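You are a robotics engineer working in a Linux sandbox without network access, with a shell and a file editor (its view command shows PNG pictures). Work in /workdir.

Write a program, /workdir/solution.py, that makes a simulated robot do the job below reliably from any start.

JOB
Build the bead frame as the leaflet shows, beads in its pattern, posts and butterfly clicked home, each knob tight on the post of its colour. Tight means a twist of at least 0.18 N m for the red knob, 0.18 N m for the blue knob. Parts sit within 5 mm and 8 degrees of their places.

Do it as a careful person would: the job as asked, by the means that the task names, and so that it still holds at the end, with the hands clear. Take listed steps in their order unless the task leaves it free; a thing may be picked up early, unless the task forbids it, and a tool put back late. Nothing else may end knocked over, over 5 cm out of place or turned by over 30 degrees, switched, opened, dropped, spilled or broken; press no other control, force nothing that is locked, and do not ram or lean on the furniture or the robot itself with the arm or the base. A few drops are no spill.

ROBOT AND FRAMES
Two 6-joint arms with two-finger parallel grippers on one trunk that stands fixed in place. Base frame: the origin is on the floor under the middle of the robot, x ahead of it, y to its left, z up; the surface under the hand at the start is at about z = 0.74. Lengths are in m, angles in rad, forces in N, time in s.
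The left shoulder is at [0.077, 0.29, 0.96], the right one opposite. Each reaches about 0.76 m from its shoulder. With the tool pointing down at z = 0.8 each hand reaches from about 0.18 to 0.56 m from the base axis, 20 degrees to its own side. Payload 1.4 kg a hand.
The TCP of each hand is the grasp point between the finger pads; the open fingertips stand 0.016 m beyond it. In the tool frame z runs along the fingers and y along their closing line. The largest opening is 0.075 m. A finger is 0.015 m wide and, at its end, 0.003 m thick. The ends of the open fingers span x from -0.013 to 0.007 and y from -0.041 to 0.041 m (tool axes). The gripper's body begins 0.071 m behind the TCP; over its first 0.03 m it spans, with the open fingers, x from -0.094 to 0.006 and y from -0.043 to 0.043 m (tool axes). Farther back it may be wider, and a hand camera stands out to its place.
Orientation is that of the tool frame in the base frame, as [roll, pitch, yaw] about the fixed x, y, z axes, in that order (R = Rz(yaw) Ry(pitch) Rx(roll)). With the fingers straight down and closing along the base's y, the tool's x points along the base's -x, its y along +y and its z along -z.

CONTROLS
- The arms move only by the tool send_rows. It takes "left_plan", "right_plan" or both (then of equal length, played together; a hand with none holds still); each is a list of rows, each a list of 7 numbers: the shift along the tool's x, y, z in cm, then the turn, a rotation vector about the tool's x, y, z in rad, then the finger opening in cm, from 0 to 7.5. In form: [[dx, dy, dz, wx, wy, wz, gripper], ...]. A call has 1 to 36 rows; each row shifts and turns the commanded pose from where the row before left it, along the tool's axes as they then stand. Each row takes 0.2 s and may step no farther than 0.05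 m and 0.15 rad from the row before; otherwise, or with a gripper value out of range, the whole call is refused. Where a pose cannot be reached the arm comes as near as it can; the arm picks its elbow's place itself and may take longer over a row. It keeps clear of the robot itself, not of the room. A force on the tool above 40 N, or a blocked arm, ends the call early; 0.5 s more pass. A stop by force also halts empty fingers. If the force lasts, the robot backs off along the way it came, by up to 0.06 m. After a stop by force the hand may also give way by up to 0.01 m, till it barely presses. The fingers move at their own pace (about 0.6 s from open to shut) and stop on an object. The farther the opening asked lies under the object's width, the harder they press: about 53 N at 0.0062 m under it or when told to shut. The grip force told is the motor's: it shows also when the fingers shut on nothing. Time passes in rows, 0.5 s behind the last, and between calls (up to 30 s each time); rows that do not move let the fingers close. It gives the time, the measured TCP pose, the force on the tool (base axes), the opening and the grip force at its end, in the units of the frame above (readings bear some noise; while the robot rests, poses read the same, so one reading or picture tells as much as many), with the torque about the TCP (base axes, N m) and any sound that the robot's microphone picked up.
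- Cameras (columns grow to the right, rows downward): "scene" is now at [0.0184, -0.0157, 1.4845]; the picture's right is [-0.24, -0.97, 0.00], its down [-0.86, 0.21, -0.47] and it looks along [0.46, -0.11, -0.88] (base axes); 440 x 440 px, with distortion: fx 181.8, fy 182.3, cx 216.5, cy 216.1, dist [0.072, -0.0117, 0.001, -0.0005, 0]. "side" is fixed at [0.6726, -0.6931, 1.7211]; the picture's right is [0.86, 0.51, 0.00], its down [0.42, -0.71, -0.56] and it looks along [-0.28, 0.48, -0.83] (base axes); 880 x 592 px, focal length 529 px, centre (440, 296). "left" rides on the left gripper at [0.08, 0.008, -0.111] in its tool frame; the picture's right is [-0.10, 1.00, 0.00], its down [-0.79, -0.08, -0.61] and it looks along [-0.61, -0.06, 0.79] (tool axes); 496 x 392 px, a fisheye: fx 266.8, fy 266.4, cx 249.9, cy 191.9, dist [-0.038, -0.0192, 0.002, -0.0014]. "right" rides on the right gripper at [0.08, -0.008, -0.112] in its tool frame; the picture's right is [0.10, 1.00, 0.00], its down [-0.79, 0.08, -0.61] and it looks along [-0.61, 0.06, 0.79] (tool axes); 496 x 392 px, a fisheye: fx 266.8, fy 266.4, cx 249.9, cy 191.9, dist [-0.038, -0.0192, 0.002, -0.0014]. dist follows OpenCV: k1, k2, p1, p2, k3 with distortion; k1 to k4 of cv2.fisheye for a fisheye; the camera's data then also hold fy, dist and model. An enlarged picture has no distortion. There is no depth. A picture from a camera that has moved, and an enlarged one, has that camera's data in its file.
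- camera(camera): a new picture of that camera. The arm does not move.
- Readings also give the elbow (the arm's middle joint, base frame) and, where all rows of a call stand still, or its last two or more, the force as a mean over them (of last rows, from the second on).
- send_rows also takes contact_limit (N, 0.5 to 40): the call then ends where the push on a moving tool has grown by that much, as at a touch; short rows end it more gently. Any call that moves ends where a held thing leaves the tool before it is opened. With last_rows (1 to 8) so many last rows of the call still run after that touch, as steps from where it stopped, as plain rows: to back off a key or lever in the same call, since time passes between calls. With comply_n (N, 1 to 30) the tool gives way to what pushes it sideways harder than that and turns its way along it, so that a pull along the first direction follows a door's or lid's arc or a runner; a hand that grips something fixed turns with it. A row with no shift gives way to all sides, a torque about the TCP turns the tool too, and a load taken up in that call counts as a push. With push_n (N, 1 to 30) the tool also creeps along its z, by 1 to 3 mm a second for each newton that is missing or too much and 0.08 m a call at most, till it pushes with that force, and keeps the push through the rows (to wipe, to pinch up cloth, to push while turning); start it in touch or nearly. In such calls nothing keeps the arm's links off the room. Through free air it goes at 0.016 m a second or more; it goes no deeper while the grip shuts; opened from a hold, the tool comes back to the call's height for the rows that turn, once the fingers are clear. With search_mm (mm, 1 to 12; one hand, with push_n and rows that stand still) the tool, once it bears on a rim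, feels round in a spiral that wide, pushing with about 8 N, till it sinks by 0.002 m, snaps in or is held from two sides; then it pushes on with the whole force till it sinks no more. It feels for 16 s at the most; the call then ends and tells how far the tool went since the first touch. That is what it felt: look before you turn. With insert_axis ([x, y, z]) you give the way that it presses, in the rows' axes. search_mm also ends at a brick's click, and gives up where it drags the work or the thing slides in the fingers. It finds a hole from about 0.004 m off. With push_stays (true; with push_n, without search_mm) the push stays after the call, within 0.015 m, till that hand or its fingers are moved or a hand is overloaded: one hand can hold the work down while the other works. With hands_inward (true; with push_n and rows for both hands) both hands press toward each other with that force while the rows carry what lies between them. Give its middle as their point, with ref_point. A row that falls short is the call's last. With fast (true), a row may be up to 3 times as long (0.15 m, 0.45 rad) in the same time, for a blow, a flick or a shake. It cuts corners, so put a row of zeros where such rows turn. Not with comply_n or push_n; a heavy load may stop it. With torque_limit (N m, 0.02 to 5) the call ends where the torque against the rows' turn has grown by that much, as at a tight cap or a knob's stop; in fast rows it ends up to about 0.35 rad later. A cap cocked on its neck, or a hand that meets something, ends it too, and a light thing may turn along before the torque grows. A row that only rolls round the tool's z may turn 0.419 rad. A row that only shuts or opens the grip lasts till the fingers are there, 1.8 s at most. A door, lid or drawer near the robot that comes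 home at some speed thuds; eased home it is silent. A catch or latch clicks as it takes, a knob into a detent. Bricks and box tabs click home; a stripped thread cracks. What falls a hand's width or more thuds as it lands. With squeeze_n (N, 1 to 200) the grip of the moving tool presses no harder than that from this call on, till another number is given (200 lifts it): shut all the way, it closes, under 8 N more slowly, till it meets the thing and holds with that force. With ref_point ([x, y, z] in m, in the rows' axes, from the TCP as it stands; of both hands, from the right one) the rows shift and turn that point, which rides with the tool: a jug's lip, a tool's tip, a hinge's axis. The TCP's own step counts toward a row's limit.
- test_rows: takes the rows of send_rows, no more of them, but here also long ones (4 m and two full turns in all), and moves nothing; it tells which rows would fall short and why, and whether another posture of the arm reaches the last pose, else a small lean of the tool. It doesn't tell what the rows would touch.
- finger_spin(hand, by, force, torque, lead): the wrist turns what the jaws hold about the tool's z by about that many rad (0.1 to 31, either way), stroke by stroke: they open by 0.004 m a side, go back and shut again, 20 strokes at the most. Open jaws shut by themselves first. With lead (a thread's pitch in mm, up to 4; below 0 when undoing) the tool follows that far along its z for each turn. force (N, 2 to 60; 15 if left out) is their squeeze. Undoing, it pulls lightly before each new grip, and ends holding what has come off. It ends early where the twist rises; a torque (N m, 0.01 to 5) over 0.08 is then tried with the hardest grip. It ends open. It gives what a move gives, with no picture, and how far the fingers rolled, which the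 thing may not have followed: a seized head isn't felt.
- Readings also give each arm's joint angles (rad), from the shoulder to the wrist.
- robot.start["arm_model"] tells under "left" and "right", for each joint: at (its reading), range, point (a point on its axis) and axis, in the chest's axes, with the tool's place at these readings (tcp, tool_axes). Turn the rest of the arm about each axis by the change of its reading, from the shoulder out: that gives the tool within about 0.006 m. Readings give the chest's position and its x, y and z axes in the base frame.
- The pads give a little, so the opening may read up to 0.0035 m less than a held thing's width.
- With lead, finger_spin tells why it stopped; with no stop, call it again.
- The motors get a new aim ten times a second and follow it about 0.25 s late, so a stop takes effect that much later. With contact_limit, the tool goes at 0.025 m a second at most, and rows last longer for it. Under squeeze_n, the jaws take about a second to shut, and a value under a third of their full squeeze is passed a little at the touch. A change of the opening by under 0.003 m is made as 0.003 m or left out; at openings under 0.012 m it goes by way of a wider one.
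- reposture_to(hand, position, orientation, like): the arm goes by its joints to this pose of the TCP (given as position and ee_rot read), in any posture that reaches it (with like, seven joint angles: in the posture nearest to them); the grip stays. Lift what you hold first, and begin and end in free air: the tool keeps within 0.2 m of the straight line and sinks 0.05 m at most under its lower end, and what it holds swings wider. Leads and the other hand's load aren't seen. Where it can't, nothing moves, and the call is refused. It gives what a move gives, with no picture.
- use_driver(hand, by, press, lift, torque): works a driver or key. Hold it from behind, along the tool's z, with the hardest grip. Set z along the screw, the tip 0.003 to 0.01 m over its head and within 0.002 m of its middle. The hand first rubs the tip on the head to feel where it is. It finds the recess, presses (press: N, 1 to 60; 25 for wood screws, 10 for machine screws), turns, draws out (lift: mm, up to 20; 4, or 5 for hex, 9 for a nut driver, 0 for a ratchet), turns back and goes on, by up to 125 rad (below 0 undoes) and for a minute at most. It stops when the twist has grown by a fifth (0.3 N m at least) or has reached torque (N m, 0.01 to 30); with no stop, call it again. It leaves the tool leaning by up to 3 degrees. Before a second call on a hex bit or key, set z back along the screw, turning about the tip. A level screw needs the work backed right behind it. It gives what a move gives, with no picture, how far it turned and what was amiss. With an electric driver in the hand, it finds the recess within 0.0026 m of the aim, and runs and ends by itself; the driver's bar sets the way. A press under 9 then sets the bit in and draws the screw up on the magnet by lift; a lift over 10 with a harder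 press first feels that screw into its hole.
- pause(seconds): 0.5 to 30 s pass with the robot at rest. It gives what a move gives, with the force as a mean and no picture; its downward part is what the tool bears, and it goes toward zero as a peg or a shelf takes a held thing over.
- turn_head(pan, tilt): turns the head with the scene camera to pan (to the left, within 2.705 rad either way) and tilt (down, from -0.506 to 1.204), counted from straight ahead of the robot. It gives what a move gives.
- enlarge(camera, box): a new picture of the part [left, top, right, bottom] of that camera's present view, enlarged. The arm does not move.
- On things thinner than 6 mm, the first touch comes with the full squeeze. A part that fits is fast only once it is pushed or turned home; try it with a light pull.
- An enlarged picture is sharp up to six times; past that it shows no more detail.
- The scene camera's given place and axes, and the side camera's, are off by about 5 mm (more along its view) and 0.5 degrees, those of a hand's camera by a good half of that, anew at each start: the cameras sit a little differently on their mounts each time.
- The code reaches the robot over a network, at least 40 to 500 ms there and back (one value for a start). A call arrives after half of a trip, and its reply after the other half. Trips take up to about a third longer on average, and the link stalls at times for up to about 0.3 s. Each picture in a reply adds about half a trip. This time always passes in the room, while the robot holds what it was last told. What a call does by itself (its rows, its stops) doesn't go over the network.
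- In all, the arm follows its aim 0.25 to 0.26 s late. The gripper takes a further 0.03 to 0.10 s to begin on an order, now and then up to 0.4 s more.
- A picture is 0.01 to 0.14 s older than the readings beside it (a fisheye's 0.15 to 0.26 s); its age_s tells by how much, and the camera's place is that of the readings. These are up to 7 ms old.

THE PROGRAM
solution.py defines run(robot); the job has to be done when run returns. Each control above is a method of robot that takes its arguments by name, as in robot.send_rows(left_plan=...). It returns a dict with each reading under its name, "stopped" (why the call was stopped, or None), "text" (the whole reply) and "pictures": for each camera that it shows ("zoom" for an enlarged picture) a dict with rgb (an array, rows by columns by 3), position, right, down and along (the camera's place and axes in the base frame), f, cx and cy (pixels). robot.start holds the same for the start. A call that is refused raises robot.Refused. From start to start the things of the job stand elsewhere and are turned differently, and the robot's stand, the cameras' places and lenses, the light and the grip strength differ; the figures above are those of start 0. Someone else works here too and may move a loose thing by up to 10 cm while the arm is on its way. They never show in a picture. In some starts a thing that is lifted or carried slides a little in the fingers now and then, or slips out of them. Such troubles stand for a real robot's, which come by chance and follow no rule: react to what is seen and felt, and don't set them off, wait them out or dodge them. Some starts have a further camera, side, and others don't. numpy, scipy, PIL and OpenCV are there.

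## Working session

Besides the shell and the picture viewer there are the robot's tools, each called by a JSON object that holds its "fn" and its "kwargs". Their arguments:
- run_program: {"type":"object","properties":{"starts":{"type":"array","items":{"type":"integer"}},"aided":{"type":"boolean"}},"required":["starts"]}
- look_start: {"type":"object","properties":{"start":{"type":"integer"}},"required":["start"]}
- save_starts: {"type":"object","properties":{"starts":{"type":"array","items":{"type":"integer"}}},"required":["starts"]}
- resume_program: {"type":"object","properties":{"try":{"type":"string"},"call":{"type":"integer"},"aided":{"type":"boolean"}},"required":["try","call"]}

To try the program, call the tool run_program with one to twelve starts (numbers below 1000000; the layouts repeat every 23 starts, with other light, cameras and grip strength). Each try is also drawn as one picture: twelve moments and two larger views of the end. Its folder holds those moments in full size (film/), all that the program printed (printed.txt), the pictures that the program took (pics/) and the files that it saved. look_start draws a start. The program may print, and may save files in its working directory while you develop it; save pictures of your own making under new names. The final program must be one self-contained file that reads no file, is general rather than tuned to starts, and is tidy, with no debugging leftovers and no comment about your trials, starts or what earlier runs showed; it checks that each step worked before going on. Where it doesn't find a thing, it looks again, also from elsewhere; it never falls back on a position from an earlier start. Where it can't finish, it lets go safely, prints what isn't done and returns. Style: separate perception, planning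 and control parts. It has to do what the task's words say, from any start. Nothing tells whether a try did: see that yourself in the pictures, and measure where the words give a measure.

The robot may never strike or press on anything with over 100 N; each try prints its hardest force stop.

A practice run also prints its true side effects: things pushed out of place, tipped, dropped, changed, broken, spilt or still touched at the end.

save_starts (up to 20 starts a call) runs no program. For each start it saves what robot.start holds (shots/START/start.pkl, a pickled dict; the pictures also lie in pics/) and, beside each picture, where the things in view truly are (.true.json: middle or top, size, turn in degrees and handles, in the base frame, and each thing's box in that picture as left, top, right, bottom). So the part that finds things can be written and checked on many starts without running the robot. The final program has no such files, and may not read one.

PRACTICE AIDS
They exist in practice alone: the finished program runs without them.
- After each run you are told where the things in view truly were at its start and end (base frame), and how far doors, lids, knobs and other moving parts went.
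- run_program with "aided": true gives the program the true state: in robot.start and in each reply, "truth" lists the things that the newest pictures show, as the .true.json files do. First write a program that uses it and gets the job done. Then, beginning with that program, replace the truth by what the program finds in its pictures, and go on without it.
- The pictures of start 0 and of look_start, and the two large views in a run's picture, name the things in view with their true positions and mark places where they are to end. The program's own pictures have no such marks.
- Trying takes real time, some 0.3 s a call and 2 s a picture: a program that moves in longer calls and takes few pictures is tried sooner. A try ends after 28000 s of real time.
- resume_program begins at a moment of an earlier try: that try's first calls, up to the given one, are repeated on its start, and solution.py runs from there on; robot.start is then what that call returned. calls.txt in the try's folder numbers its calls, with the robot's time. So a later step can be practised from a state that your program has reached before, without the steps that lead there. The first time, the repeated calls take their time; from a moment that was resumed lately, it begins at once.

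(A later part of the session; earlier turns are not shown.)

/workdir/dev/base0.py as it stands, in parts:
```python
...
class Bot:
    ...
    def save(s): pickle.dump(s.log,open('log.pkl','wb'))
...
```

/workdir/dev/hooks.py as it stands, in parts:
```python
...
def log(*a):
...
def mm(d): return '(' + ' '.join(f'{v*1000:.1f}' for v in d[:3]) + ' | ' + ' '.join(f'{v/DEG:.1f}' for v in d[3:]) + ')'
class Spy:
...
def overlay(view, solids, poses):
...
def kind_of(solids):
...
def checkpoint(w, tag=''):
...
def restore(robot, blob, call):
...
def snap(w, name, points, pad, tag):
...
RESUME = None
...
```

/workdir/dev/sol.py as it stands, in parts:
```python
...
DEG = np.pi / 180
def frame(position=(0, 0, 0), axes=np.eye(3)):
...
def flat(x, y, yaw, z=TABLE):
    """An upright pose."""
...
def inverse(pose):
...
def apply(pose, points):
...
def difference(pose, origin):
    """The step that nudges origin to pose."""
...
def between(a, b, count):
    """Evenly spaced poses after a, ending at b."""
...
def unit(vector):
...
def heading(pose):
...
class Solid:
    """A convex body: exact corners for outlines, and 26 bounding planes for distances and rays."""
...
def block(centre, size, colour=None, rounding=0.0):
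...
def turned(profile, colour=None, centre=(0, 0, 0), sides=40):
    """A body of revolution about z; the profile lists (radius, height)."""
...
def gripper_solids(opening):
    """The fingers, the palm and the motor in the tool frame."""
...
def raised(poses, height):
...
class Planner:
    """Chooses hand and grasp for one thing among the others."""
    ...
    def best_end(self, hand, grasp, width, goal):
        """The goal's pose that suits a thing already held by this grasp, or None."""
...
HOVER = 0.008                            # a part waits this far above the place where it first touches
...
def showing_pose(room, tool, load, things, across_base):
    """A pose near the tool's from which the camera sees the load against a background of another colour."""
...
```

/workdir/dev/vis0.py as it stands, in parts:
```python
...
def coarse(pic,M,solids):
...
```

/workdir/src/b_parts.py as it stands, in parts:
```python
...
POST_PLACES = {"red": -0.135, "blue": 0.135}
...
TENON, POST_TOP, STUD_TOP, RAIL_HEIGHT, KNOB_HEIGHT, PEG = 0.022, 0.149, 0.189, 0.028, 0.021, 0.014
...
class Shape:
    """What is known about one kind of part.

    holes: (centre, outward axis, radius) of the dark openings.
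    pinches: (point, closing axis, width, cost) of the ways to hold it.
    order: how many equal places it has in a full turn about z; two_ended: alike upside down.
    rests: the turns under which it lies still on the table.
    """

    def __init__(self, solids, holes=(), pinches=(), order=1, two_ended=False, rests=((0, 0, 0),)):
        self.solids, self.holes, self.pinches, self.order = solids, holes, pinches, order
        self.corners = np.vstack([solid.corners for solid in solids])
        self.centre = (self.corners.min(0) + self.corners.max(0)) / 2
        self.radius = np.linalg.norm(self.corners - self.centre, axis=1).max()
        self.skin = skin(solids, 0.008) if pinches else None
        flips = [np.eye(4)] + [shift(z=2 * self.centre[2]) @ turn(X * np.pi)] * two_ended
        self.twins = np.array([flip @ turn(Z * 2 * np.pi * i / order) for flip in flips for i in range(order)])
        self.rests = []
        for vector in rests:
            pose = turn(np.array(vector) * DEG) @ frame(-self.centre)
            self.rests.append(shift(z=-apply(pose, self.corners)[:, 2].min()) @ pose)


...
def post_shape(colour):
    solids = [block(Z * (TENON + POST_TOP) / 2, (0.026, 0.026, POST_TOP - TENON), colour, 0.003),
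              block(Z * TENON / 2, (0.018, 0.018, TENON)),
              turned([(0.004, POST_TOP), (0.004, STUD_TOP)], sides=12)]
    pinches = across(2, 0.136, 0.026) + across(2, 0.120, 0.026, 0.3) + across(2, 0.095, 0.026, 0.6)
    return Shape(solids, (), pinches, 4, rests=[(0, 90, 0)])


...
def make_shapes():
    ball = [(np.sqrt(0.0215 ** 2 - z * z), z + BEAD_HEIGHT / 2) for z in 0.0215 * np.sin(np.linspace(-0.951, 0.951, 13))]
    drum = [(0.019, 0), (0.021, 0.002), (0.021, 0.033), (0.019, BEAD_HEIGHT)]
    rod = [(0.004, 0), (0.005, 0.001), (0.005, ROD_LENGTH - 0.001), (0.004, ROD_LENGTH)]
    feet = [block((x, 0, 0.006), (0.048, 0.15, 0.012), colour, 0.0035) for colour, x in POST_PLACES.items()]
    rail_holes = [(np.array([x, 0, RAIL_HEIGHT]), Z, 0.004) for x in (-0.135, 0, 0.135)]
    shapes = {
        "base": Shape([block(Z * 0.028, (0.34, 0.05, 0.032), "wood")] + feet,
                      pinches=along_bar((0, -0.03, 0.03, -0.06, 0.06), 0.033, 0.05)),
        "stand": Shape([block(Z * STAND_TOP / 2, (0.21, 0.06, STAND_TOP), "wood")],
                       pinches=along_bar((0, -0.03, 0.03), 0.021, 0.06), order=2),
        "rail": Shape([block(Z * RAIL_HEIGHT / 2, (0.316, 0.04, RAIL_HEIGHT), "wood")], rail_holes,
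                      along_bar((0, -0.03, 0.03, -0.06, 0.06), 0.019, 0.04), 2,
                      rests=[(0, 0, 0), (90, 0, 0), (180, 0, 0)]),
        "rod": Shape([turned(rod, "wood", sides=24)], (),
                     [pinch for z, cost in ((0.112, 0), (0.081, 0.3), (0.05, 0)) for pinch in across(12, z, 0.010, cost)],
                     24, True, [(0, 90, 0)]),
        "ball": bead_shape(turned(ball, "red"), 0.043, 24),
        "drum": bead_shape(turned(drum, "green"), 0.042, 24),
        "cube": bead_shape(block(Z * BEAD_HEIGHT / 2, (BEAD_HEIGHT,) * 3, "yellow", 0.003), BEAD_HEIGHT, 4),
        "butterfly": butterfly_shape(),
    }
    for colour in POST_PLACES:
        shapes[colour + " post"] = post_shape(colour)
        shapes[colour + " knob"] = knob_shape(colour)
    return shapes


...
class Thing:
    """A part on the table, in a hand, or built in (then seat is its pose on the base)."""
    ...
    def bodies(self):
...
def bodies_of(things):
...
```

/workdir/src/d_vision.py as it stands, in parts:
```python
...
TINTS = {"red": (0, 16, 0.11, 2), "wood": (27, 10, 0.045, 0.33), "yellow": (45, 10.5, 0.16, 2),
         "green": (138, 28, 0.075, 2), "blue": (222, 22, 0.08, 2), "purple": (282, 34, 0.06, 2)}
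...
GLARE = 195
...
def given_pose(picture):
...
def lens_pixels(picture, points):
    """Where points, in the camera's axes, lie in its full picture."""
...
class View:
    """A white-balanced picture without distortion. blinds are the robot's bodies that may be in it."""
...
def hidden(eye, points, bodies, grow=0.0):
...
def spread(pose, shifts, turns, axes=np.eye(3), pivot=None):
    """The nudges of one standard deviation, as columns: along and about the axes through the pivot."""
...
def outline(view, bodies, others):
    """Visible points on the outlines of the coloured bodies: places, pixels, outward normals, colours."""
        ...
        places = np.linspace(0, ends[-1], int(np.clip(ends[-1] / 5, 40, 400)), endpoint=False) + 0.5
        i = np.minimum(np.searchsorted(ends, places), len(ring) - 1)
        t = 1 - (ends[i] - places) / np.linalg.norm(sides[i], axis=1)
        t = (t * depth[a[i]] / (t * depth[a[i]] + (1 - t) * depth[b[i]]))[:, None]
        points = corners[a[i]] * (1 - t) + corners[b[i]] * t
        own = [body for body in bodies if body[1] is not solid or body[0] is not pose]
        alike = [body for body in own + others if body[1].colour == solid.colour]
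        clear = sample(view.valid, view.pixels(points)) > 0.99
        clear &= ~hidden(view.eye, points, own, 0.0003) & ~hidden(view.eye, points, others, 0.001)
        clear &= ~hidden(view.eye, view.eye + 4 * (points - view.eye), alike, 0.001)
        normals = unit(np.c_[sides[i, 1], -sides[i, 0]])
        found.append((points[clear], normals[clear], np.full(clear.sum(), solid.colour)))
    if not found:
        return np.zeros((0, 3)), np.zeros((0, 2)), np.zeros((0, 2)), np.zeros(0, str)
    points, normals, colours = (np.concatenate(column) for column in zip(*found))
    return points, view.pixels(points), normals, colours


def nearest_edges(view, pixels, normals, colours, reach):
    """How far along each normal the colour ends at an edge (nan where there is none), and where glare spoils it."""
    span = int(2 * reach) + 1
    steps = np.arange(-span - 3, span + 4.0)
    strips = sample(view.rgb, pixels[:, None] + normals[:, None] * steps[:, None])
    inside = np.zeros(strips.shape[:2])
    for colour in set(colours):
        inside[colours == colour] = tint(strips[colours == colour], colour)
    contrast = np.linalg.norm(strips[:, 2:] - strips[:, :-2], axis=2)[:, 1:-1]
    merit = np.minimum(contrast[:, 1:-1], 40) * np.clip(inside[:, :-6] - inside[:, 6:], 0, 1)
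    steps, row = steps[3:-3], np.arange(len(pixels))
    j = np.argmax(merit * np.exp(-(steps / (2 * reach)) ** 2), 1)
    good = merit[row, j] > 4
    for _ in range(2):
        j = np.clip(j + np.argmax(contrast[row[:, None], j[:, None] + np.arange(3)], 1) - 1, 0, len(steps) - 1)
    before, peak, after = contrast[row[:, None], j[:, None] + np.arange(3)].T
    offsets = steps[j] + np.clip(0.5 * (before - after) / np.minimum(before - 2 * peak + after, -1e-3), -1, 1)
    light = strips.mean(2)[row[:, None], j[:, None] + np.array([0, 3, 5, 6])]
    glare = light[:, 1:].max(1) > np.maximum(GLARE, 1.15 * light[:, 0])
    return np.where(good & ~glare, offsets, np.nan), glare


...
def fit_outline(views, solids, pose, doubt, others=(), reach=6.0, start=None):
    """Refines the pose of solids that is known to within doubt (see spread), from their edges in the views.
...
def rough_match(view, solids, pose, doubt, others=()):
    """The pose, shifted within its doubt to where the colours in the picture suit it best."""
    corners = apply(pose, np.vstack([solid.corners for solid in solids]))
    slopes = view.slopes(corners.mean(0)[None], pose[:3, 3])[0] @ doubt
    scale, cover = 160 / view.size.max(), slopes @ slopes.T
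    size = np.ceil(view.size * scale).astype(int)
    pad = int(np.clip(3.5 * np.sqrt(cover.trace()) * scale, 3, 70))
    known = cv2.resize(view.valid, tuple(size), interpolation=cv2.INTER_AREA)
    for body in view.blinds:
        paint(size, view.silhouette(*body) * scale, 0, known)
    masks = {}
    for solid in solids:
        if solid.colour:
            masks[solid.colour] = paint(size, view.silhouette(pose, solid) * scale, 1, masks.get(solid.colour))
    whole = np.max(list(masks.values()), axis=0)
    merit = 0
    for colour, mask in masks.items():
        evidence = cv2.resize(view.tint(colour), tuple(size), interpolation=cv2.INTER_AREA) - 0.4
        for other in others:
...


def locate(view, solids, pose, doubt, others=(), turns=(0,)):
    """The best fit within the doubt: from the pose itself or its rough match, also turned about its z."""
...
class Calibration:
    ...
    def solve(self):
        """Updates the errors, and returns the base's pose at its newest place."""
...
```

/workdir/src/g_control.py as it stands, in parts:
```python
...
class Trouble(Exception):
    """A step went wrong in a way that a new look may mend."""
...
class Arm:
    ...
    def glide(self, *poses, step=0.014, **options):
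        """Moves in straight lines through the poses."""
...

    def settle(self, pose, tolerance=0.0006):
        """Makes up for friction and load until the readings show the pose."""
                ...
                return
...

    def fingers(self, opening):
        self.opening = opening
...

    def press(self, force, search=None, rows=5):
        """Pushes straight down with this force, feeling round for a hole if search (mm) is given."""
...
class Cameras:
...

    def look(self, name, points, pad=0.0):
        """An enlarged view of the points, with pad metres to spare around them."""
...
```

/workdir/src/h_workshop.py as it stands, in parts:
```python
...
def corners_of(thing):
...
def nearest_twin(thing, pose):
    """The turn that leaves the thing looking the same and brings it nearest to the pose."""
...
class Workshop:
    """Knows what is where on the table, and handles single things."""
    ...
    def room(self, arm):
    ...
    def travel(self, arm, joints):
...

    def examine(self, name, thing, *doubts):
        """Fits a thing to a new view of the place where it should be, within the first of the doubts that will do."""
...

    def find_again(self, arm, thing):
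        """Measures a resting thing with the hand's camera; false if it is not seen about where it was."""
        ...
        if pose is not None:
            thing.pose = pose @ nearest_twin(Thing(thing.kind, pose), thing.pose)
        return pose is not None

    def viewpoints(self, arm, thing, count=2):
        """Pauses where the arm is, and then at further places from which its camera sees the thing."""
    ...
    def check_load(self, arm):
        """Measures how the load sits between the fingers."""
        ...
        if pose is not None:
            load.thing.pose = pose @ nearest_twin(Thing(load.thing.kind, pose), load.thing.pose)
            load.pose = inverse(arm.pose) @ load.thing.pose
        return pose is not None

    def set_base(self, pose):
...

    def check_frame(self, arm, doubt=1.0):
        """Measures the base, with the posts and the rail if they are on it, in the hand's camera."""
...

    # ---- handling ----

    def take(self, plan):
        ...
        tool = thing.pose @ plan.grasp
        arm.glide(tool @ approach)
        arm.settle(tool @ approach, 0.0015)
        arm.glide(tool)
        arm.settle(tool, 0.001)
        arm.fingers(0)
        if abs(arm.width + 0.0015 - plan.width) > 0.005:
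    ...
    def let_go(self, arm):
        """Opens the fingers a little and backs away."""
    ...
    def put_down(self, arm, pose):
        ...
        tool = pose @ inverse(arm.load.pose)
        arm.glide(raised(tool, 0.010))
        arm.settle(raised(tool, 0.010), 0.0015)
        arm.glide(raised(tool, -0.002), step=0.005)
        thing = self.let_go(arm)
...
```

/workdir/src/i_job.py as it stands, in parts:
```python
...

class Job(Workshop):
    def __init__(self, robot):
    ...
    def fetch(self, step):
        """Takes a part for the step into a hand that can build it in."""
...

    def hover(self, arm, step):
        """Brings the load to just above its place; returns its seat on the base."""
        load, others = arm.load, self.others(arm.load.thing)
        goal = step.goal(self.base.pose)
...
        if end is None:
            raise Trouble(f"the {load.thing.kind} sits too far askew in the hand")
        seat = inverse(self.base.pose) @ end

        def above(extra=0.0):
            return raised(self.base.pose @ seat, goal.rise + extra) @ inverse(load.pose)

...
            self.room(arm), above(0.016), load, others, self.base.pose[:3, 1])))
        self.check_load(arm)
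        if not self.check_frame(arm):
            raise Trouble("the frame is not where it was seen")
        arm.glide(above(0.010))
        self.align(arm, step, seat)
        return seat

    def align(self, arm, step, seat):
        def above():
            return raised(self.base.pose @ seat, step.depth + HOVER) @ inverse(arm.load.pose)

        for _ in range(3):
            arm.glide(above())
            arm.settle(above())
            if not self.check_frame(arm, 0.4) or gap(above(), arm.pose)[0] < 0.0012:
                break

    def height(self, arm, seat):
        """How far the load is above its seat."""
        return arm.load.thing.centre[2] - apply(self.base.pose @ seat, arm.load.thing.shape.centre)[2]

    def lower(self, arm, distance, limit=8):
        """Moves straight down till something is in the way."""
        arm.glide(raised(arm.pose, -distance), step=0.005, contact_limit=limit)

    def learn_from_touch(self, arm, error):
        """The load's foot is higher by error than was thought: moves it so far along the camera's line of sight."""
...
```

View /tmp/m1.png

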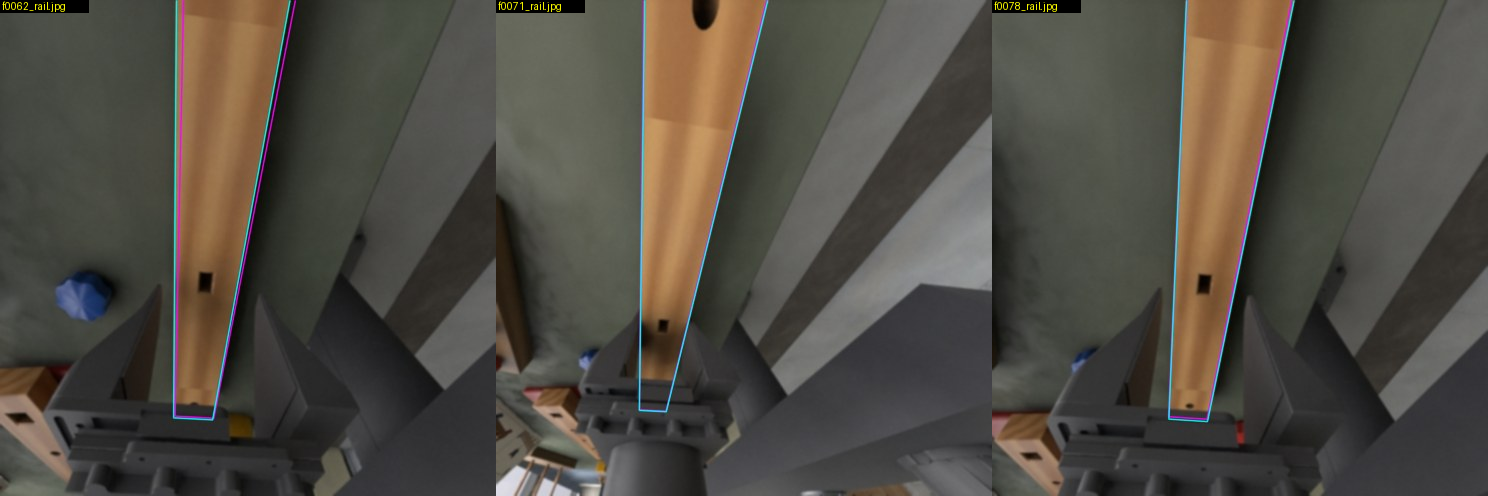

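```bash
cd /workdir && python3 - <<'E'
def rep(a,b,n=1):
    global s
    assert s.count(a)>=1,a
    if n: assert s.count(a)==n,(a,s.count(a))
    s=s.replace(a,b)
p='src/b_parts.py';s=open(p).read()
rep('''    rests: the turns under which it lies still on the table.
    """

    def __init__(self, solids, holes=(), pinches=(), order=1, two_ended=False, rests=((0, 0, 0),)):
        self.solids, self.holes, self.pinches, self.order = solids, holes, pinches, order
''','''    rests: the turns under which it lies still on the table.
    marks: flat dark openings whose outlines show in close-ups.
    """

    def __init__(self, solids, holes=(), pinches=(), order=1, two_ended=False, rests=((0, 0, 0),), marks=()):
        self.solids, self.holes, self.pinches, self.order = solids, holes, pinches, order
        self.details = solids + list(marks)
''')
rep('block(Z * 0.028, (0.34, 0.05, 0.032), "wood")','block(Z * 0.028, (0.34, 0.05, 0.032), "wood", 0.002)')
rep('''    shapes = {
''','''    rail_marks = [turned([(0.0045, RAIL_HEIGHT)], "dark", X * x, 20) for x in POST_PLACES.values()]
    rail_marks += [block(Z * RAIL_HEIGHT, (0.0145, 0.0085, 0), "dark")]
    shapes = {
''')
rep("rests=[(0, 0, 0), (90, 0, 0), (180, 0, 0)]),","rests=[(0, 0, 0), (90, 0, 0), (180, 0, 0)], marks=rail_marks),")
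rep("block(Z * TENON / 2, (0.018, 0.018, TENON)),",'block(Z * TENON / 2, (0.018, 0.018, TENON)),')
rep('''    return Shape(solids, (), pinches, 4, rests=[(0, 90, 0)])''','''    return Shape(solids, (), pinches, 4, rests=[(0, 90, 0)])''')
open(p,'w').write(s)

p='src/d_vision.py';s=open(p).read()
rep('''        clear &= ~hidden(view.eye, points, own, 0.0003) & ~hidden(view.eye, points, others, 0.001)
''','''        nearer = points + unit(view.eye - points) * 0.002 * (solid.colour == "dark")
        clear &= ~hidden(view.eye, nearer, own, 0.0003) & ~hidden(view.eye, points, others, 0.001)
''')
rep('''    inside = np.zeros(strips.shape[:2])
    for colour in set(colours):
''','''    light = strips.mean(2)
    inside = np.clip(2 - 2.7 * light / (light.max(1, keepdims=True) + 1), 0, 1)
    for colour in set(colours) - {"dark"}:
''')
rep('''    light = strips.mean(2)[row[:, None], j[:, None] + np.array([0, 3, 5, 6])]
    glare = light[:, 1:].max(1) > np.maximum(GLARE, 1.15 * light[:, 0])
''','''    light = light[row[:, None], j[:, None] + np.array([0, 3, 5, 6])]
    glare = (light[:, 1:].max(1) > np.maximum(GLARE, 1.15 * light[:, 0])) & (colours != "dark")
''')
rep('''        if solid.colour:
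            masks[''','''        if solid.colour in TINTS:
            masks[''')
open(p,'w').write(s)

p='src/g_control.py';s=open(p).read()
a=s.index('    def settle(');b=s.index('    def fingers(')
s=s[:a]+'''    def creep(self, *poses):
        """Moves through poses one call at a time, making up for friction and load from what the readings show."""
        for pose in poses:
            self.glide(pose)
            limit = np.repeat((0.03, 0.08), 3)
            miss = difference(pose, self.pose)
            self.trim = np.clip(self.trim + miss * np.where(np.abs(miss) > 0.1 * limit, 0.9, 0.6), -limit, limit)

'''+s[b:]
rep('''    def look(self, name, points, pad=0.0):''','''    def close_ups(self, name, bodies, others, most=4):
        """Sharp views that together show most of the visible outline of the bodies."""
        lens, arm = self.lenses[name], self.arms.get(name)
        blinds = [(arm.pose, solid) for solid in gripper_solids(arm.width)] if arm else []
        points = outline(View(np.zeros((520, 520, 3)), 200, (260, 260), self.pose(name), blinds), bodies, others + blinds)[0]
        pixels = lens_pixels(lens, apply(inverse(self.pose(name)), points))
        left = ((pixels > 5) & (pixels < np.array(lens["rgb"].shape[1::-1]) - 5)).all(1)
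        tiles, views = np.abs(pixels[:, None] - pixels).max(2) < (75 if arm else 40), []
        while len(views) < most and left.sum() > 8 and (tiles & left).sum(1).max() > 8:
            tile = tiles[np.argmax((tiles & left).sum(1))] & left
            views.append(self.look(name, points[tile], 0.006))
            left &= ~tile
        return views

    def look(self, name, points, pad=0.0):''')
open(p,'w').write(s)

p='src/h_workshop.py';s=open(p).read()
a=s.index('    def examine(');b=s.index('    def find_again(')
s=s[:a]+'''    def measure(self, name, solids, pose, others, doubts, turns=(0,)):
        """Fits solids to a new view, within the first of the doubts that will do, and then to close-ups if it is coarse."""
        corners = apply(pose, np.vstack([solid.bounds for solid in solids]))
        view, best = self.cameras.look(name, corners, 0.014), None
        for doubt in doubts:
            fit = locate(view, solids, pose, doubt, others, turns)
            if best is None or fit.support > best[0].support + 0.1:
                best = fit, doubt
            if best[0].support > 0.75:
                break
        fit, doubt = best
        if fit.support < 0.5 or fit.seen < 15:
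            return None
        if view.focal < 1.8 * self.cameras.lenses[name]["f"]:
            return self.refine(name, solids, pose, others, doubt, fit.pose, fit.pose)
        return fit.pose

    def refine(self, name, solids, pose, others, doubt, start, otherwise=None):
        views = self.cameras.close_ups(name, [(start, solid) for solid in solids], others)
        fit = views and fit_outline(views, solids, pose, doubt, others, 8.0, start)
        return fit.pose if fit and fit.support > 0.55 else otherwise

    def examine(self, name, thing, *doubts):
        """The thing's pose in a new view of the place where it should be, or None."""
        turns = np.array([0, 1, -1]) * 15 * DEG if "knob" in thing.kind else (0,)
        pose = self.measure(name, thing.shape.details, thing.pose, bodies_of(self.others(thing)), doubts, turns)
        return None if pose is None else pose @ nearest_twin(Thing(thing.kind, pose), thing.pose)

'''+s[b:]
rep('''            thing.pose = pose @ nearest_twin(Thing(thing.kind, pose), thing.pose)
''','''            thing.pose = pose
''')
rep('''            load.thing.pose = pose @ nearest_twin(Thing(load.thing.kind, pose), load.thing.pose)
            load.pose = inverse(arm.pose) @ load.thing.pose
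''','''            load.thing.pose, load.pose = pose, inverse(arm.pose) @ pose
''')
a=s.index('    def check_frame(');b=s.index('    # ---- handling')
s=s[:a]+'''    def check_frame(self, arm, just_seen=False):
        """Measures the base, with the posts and the rail if they are on it, in the hand's camera."""
        firm = [thing for thing in self.things if thing.seat is not None and thing.kind.endswith(("post", "rail"))]
        solids = self.base.shape.solids + [Solid(apply(thing.seat, solid.corners), solid.colour)
                                           for thing in firm for solid in thing.shape.details]
        others, level = bodies_of(self.others(self.base, *firm)), flat(*self.base.pose[:2, 3], heading(self.base.pose))
        doubt = spread(level, (0.004, 0.004, 0.002), (0.006, 0.006, 0.015))
        pose = self.refine(arm.hand, solids, level, others, doubt, self.base.pose) if just_seen else None
        if pose is None:
            pose = self.measure(arm.hand, solids, level, others, [doubt])
        if pose is not None:
            self.set_base(pose)
        return pose is not None

'''+s[b:]
rep('''        arm.glide(tool @ approach)
        arm.settle(tool @ approach, 0.0015)
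        arm.glide(tool)
        arm.settle(tool, 0.001)
''','''        arm.creep(tool @ approach, *between(tool @ approach, tool, 4)[1:])
''')
rep('''        arm.glide(raised(tool, 0.010))
        arm.settle(raised(tool, 0.010), 0.0015)
''','''        arm.creep(raised(tool, 0.016), raised(tool, 0.008))
''')
open(p,'w').write(s)

p='src/i_job.py';s=open(p).read()
a=s.index('class Job(');b=s.index('    def hover(')
head=s[:a];body=s[a:b]
s=head+'''class Aim:
    """A held part on its way down to its seat. The offset is what touches have taught."""

    def __init__(self, arm, base, step, seat):
        self.arm, self.base, self.step, self.seat, self.offset = arm, base, step, seat, np.zeros(3)

    def tool(self, height):
        """The tool's pose that holds the part so far above its seat."""
        return frame(self.offset + Z * height) @ self.base.pose @ self.seat @ inverse(self.arm.load.pose)

    @property
    def miss(self):
        """From the seat to the part, at the end that goes in."""
        thing = self.arm.load.thing
        foot = thing.shape.centre * (1 - np.sign(self.seat[2, 2]))
        return apply(thing.pose, foot) - apply(self.base.pose @ self.seat, foot) - self.offset

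    @property
    def height(self):
        return self.miss[2]

    def learn(self, height):
        """The part has touched at this height. Pictures leave most doubt along the line of sight."""
        sight = unit((self.arm.pose @ self.arm.model.mount)[:3, 3] - apply(self.base.pose @ self.seat, Z * 0))
        self.offset = self.offset + sight * (self.height - height) / max(sight[2], 0.4)


'''+body+'''    def hover(self, arm, step):
        """Brings the load to above its place, and measures it and the frame."""
        load, others = arm.load, self.others(arm.load.thing)
        goal = step.goal(self.base.pose)
        end = Planner(self.models, load.thing, others).best_end(arm.hand, inverse(load.pose), load.width, goal)
        if end is None:
            raise Trouble(f"the {load.thing.kind} sits too far askew in the hand")
        aim = Aim(arm, self.base, step, inverse(self.base.pose) @ end)
        self.travel(arm, arm.model.solve(showing_pose(
            self.room(arm), aim.tool(goal.rise + 0.016), load, others, self.base.pose[:3, 1])))
        self.check_load(arm)
        if not self.check_frame(arm):
            raise Trouble("the frame is not where it was seen")
        return aim

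    def align(self, aim):
        """Sinks to just above the first touch, looking and correcting on the way."""
        arm, rise = aim.arm, aim.step.depth + HOVER
        arm.creep(aim.tool(rise + 0.010), aim.tool(rise + 0.007))
        for extra in (0.004, 0.001, -0.001, -0.002):
            self.check_frame(arm, True)
            log('  miss', mm(np.r_[aim.miss, 0, 0, 0]))
            if extra < 0 and np.linalg.norm(aim.miss[:2]) < 0.0006:
                break
            arm.creep(aim.tool(rise + extra))

    def bear_down(self, aim, force=5):
        """Sinks with a light push till the part goes no farther."""
        for _ in range(4):
            before = aim.height
            aim.arm.press(force, rows=int(np.clip(before / 0.004, 4, 12)))
            log('  bear', mm(np.r_[aim.miss, 0, 0, 0]))
            if before - aim.height < 0.001:
                break

    def plug_in(self, aim):
        depth = aim.step.depth
        for attempt in range(5):
            self.align(aim)
            self.bear_down(aim)
            if aim.height < depth / 2:
                return
            aim.learn(depth - 0.0005)
            log('LEARNED', aim.offset * 1000)
            aim.arm.glide(raised(aim.arm.pose, HOVER + 0.008))
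            self.check_load(aim.arm)
        raise Trouble(f"the {aim.step.kind} does not go in")

    def click_home(self, aim):
        start = aim.arm.pose
        for force in (12, 17, 22, 26, 30):
            reply = aim.arm.press(force)
            log('  click', force, mm(np.r_[aim.miss, 0, 0, 0]))
            if "snap" in reply["text"] or np.linalg.norm(difference(aim.arm.pose, start)[:2]) > 0.005:
                break
        aim.arm.press(1)
'''
open(p,'w').write(s)
E
cat >> dev/hooks.py <<'E'
_refine = Workshop.refine
def refine(s, name, solids, pose, others, doubt, start, otherwise=None):
    views = s.cameras.close_ups(name, [(start, solid) for solid in solids], others)
    f = views and fit_outline(views, solids, pose, doubt, others, 8.0, start); k = kind_of(solids)
    if f:
        log('  refine', k, len(views), mm(difference(f.pose, start)), f'sup {f.support:.2f} n {f.seen:.0f} z {f.pose[2,3]:.4f}')
        Image.fromarray(np.hstack([overlay(v, solids, [(f.pose, (0, 255, 255))]) for v in views])).save(f'r{CALLS[0]:04d}_{k.replace(" ", "")}.jpg', quality=85)
    return f.pose if f and f.support > 0.55 else otherwise
Workshop.refine = refine
def side_snap(w, points, tag, pad=0.0):
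    if not hasattr(side_snap, 'p'): side_snap.p = w.robot.camera(camera='side')['pictures']['side']
    p = side_snap.p; v = View(p['rgb'], p['f'], (p['cx'], p['cy']), given_pose(p)); px = v.pixels(points)
    c = (px.min(0)+px.max(0))/2; h = max(np.ptp(px, axis=0).max()/2, 40)
    z = w.robot.enlarge(camera='side', box=[int(x) for x in (*c-h, *c+h)])['pictures']['zoom']
    Image.fromarray(z['rgb']).save(f's{CALLS[0]:04d}_{tag}.jpg', quality=92)
E
cat > dev/exp3.py <<'E'
def done(w, aim):
    arm = aim.arm; thing = arm.load.thing; thing.seat = aim.seat; w.set_base(w.base.pose); w.let_go(arm)
    ok = any(w.check_frame(arm) and w.find_again(arm, thing) for _ in w.viewpoints(arm, thing))
    log('RESULT', ok, thing.kind, mm(difference(inverse(w.base.pose) @ thing.pose, aim.seat))); w.set_base(w.base.pose)
    checkpoint(w, 'built ' + thing.kind)
def run(robot):
    try:
        w = restore(Spy(robot), *RESUME)
        step = w.steps[13]
        aim = w.hover(w.fetch(step), step); w.plug_in(aim); w.click_home(aim); done(w, aim)
        step = w.steps[14]
        arm = w.fetch(step); checkpoint(w, 'fetched rail')
        w.aim = w.hover(arm, step); checkpoint(w, 'hover rail')
        snap(w, arm.hand, corners_of(arm.load.thing), 0.05, 'rail')
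        snap(w, 'scene', corners_of(arm.load.thing), 0.02, 'railscene')
        side_snap(w, corners_of(arm.load.thing), 'side')
    except Exception:
        log(traceback.format_exc()); print(traceback.format_exc()[-600:])
E
./build.sh dev/hooks.py dev/exp3.py runs/020_start0/ck0630.pkl
```

```text
(no output)
```

{"fn": "resume_program", "kwargs": {"try": "020_start0", "call": 630}}

```text
start 0: the program ran to its end; ended at 926 s after 60 calls; force stops 0; side effects: bf rail is still touched; picture: runs/024_start0/film.png
truly, at the start (base frame, m): frame base middle [0.468, -0.183, 0.762], turned -91.0 degrees; wooden rod middle [0.537, 0.181, 0.827], turned 177.0 degrees; wooden rod middle [0.534, 0.116, 0.827], turned 177.0 degrees; wooden rod middle [0.531, 0.051, 0.827], turned 177.0 degrees; ball bead middle [0.288, -0.102, 0.757], turned -140.0 degrees; ball bead middle [0.399, 0.05, 0.757], turned -10.0 degrees; ball bead middle [0.624, 0.166, 0.757], turned -168.0 degrees; cube bead middle [0.289, 0.246, 0.757], turned -87.0 degrees; cube bead middle [0.319, 0.364, 0.757], turned 53.0 degrees; cube bead middle [0.502, 0.268, 0.757], turned -24.0 degrees; drum bead middle [0.478, 0.343, 0.757], turned -124.0 degrees; drum bead middle [0.228, 0.032, 0.757], turned 132.0 degrees; drum bead middle [0.369, 0.294, 0.757], turned 169.0 degrees; top rail middle [0.247, -0.426, 0.754], turned -82.0 degrees; red post middle [0.524, -0.452, 0.843], turned -101.0 degrees; red knob middle [0.352, -0.306, 0.75], turned 63.0 degrees
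truly, at the end (base frame, m): frame base middle [0.283, 0.004, 0.762], turned -90.0 degrees; wooden rod middle [0.282, 0.068, 0.842], turned 55.0 degrees; wooden rod middle [0.283, 0.004, 0.842], turned -155.0 degrees; wooden rod middle [0.283, -0.062, 0.842], turned 48.0 degrees; ball bead middle [0.282, 0.003, 0.836], turned 174.0 degrees; ball bead middle [0.283, -0.063, 0.871], turned 125.0 degrees; ball bead middle [0.282, 0.068, 0.801], turned 120.0 degrees; cube bead middle [0.282, 0.068, 0.871], turned -90.0 degrees; cube bead middle [0.282, -0.062, 0.836], turned 0.0 degrees; cube bead middle [0.282, 0.004, 0.801], turned 180.0 degrees; drum bead middle [0.282, 0.004, 0.871], turned 57.0 degrees; drum bead middle [0.283, -0.061, 0.801], turned -49.0 degrees; drum bead middle [0.282, 0.067, 0.836], turned 170.0 degrees; top rail middle [0.321, 0.006, 0.993], turned 90.0 degrees; red post middle [0.283, 0.139, 0.858], turned 0.0 degrees; red knob middle [0.352, -0.306, 0.75], turned 63.0 degrees
Traceback (most recent call last):
  File "solution.py", line 2115, in run
    w.aim = w.hover(arm, step); checkpoint(w, 'hover rail')
            ~~~~~~~^^^^^^^^^^^
  File "solution.py", line 1964, in hover
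    raise Trouble("the frame is not where it was seen")
<run_path>.Trouble: the frame is not where it was seen
```

```bash
cd /workdir && grep -v '^ \|Trace' runs/024_start0/log.txt | cut -c1-130
```

```text
[633 864s]   fit blue post (1.1 -0.2 -1.0 | -0.1 -0.1 3.1) sup 0.99 n 102.4
[641 875s]   fit blue post (-2.3 0.7 -1.2 | 0.4 0.6 -0.1) sup 0.84 n 90.0
[642 875s]   refine blue post 1 (-0.0 -0.1 0.3 | -0.0 -0.2 0.0) sup 1.00 n 189 z 0.8073
[643 875s]   fit base (1.2 -0.8 1.1 | 0.0 -0.1 -0.0) sup 1.00 n 50.0
[644 875s]   refine base 1 (-0.6 -0.3 -0.5 | 0.1 0.3 -0.0) sup 0.99 n 127 z 0.7406
[649 880s]   refine base 2 (-0.4 0.6 0.1 | -0.6 -0.1 0.0) sup 0.94 n 259 z 0.7407
[649 880s]   miss (-0.5 -1.8 35.0 | 0.0 0.0 0.0)
[652 882s]   refine base 2 (-0.6 -0.1 0.9 | 0.3 0.0 0.0) sup 0.97 n 263 z 0.7416
[652 882s]   miss (0.7 0.3 33.7 | 0.0 0.0 0.0)
[655 884s]   refine base 2 (0.1 -0.3 -0.6 | 0.1 0.0 -0.0) sup 0.97 n 261 z 0.7410
[655 884s]   miss (1.2 0.8 33.0 | 0.0 0.0 0.0)
[658 886s]   refine base 2 (0.4 -0.5 0.8 | 0.1 -0.0 -0.1) sup 0.96 n 251 z 0.7418
[658 886s]   miss (0.6 -0.4 28.4 | 0.0 0.0 0.0)
[660 889s]   call send_rows right {'push_n': 5} F [-0.3, 0.4, 1.8] w 0.0253 
[660 889s]   bear (0.1 0.3 17.0 | 0.0 0.0 0.0)
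[661 891s]   call send_rows right {'push_n': 5} F [0.1, -0.9, 1.5] w 0.0253 
[661 891s]   bear (-0.5 0.8 9.1 | 0.0 0.0 0.0)
[662 892s]   call send_rows right {'push_n': 5} F [0.4, -0.7, 1.1] w 0.0253 
[662 892s]   bear (-0.9 1.0 1.9 | 0.0 0.0 0.0)
[663 894s]   call send_rows right {'push_n': 5} F [0.5, 0.7, 5.3] w 0.0253 
[663 894s]   bear (-0.7 0.5 -0.0 | 0.0 0.0 0.0)
[664 896s]   call send_rows right {'push_n': 12} F [0.3, 0.2, 12.4] w 0.0253 
[664 896s]   click 12 (-0.6 1.0 -0.6 | 0.0 0.0 0.0)
[665 898s]   call send_rows right {'push_n': 17} F [-1.7, -1.1, 17.5] w 0.0253 heard: snap
[665 898s]   click 17 (1.6 0.5 -2.2 | 0.0 0.0 0.0)
[666 899s]   call send_rows right {'push_n': 1} F [-1.9, -2.2, 2.9] w 0.0253 
[669 902s]   fit base (-0.3 1.1 3.4 | -0.2 -0.1 0.3) sup 0.93 n 129.0
[671 902s]   refine base 2 (0.2 -0.2 -1.5 | 0.2 -0.2 -0.0) sup 0.97 n 405 z 0.7419
[672 902s]   fit blue post (1.5 -0.3 -1.3 | 0.0 0.0 -1.9) sup 0.98 n 64.0
[672 902s] RESULT True blue post (0.3 1.5 -1.3 | -0.0 -0.0 -1.9)
[672 902s] CHECKPOINT built blue post
[676 910s]   fit rail (-0.8 0.1 2.4 | -0.2 -0.0 -0.2) sup 1.00 n 80.0
[678 910s]   refine rail 2 (0.0 -0.2 0.3 | 0.2 0.1 -0.0) sup 0.84 n 129 z 0.7427
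[684 918s] CHECKPOINT fetched rail
[687 924s]   fit rail (1.7 -1.4 1.9 | -0.5 0.1 0.4) sup 0.89 n 80.0
[689 924s]   refine rail 2 (0.2 0.7 -0.8 | 0.1 -0.1 -0.0) sup 0.80 n 163 z 0.9820
[690 924s]   fit base (-1.0 2.3 -0.6 | -0.1 -0.0 -0.1) sup 1.00 n 13.0
<run_path>.Trouble: the frame is not where it was seen
```

```bash
cd /workdir && ls src dev runs && wc -l src/*.py dev/*.py && cat build.sh
```

```text
dev:
base0.py
cal.py
cal2.py
cal3.py
cal4.py
cal5.py
ck.py
dry.py
exp1.py
exp2.py
exp3.py
geo.py
hooks.py
kin.py
mont.py
mosaic.py
off.py
rect.py
scenes.py
shp.py
sol.py
t.py
t10.py
t11.py
t2.py
t3.py
t4.py
t5.py
t6.py
t7.py
t8.py
t9.py
vis0.py

runs:
002_start1
004_start0
005_start0
006_start0
007_start0
008_start0
009_start1
009_start10
009_start11
009_start12
009_start2
009_start3
009_start4
009_start5
009_start6
009_start7
009_start8
009_start9
010_start0
011_start23
011_start36
011_start37
011_start38
011_start39
011_start40
011_start41
011_start42
011_start43
011_start44
011_start45
012_start0
013_start0
014_start0
015_start0
016_start0
017_start0
018_start0
018_start2
018_start3
018_start4
019_start0
019_start2
019_start3
019_start4
020_start0
021_start0
022_start0
023_start0
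024_start0

src:
a_geometry.py
b_parts.py
c_robot.py
d_vision.py
e_survey.py
f_planning.py
g_control.py
h_workshop.py
i_job.py
   138 src/a_geometry.py
   142 src/b_parts.py
   148 src/c_robot.py
   366 src/d_vision.py
   253 src/e_survey.py
   407 src/f_planning.py
   177 src/g_control.py
   234 src/h_workshop.py
   126 src/i_job.py
    97 dev/base0.py
    16 dev/cal.py
    35 dev/cal2.py
    13 dev/cal3.py
    16 dev/cal4.py
    10 dev/cal5.py
    16 dev/ck.py
    43 dev/dry.py
    22 dev/exp1.py
    19 dev/exp2.py
    18 dev/exp3.py
    11 dev/geo.py
    91 dev/hooks.py
    20 dev/kin.py
    18 dev/mont.py
    23 dev/mosaic.py
    24 dev/off.py
    17 dev/rect.py
    19 dev/scenes.py
    55 dev/shp.py
  2007 dev/sol.py
    40 dev/t.py
     8 dev/t10.py
    14 dev/t11.py
    27 dev/t2.py
    17 dev/t3.py
    25 dev/t4.py
    11 dev/t5.py
    15 dev/t6.py
    22 dev/t7.py
     9 dev/t8.py
    20 dev/t9.py
    75 dev/vis0.py
  4864 total
#!/bin/bash
# ./build.sh [dev files] [runs/X/ckNNNN.pkl]: joins src/*.py into solution.py (and dev/sol.py for offline tests)
cd /workdir
python3 - "$@" <<'PY'
import sys,glob,base64,zlib
s='\n\n'.join(open(f).read().rstrip('\n')+'\n' for f in sorted(glob.glob('src/*.py')))
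open('dev/sol.py','w').write(s)
if sys.argv[1:]!=['-n']:
    for f in sys.argv[1:]:
        if f.endswith('.pkl'): s+=f"\nRESUME=({base64.b64encode(zlib.compress(open(f,'rb').read()))!r},{int(f[-8:-4])})\n"
        else: s+='\n\n'+open(f).read()
    open('solution.py','w').write(s)
    compile(s,'solution.py','exec')
PY
```

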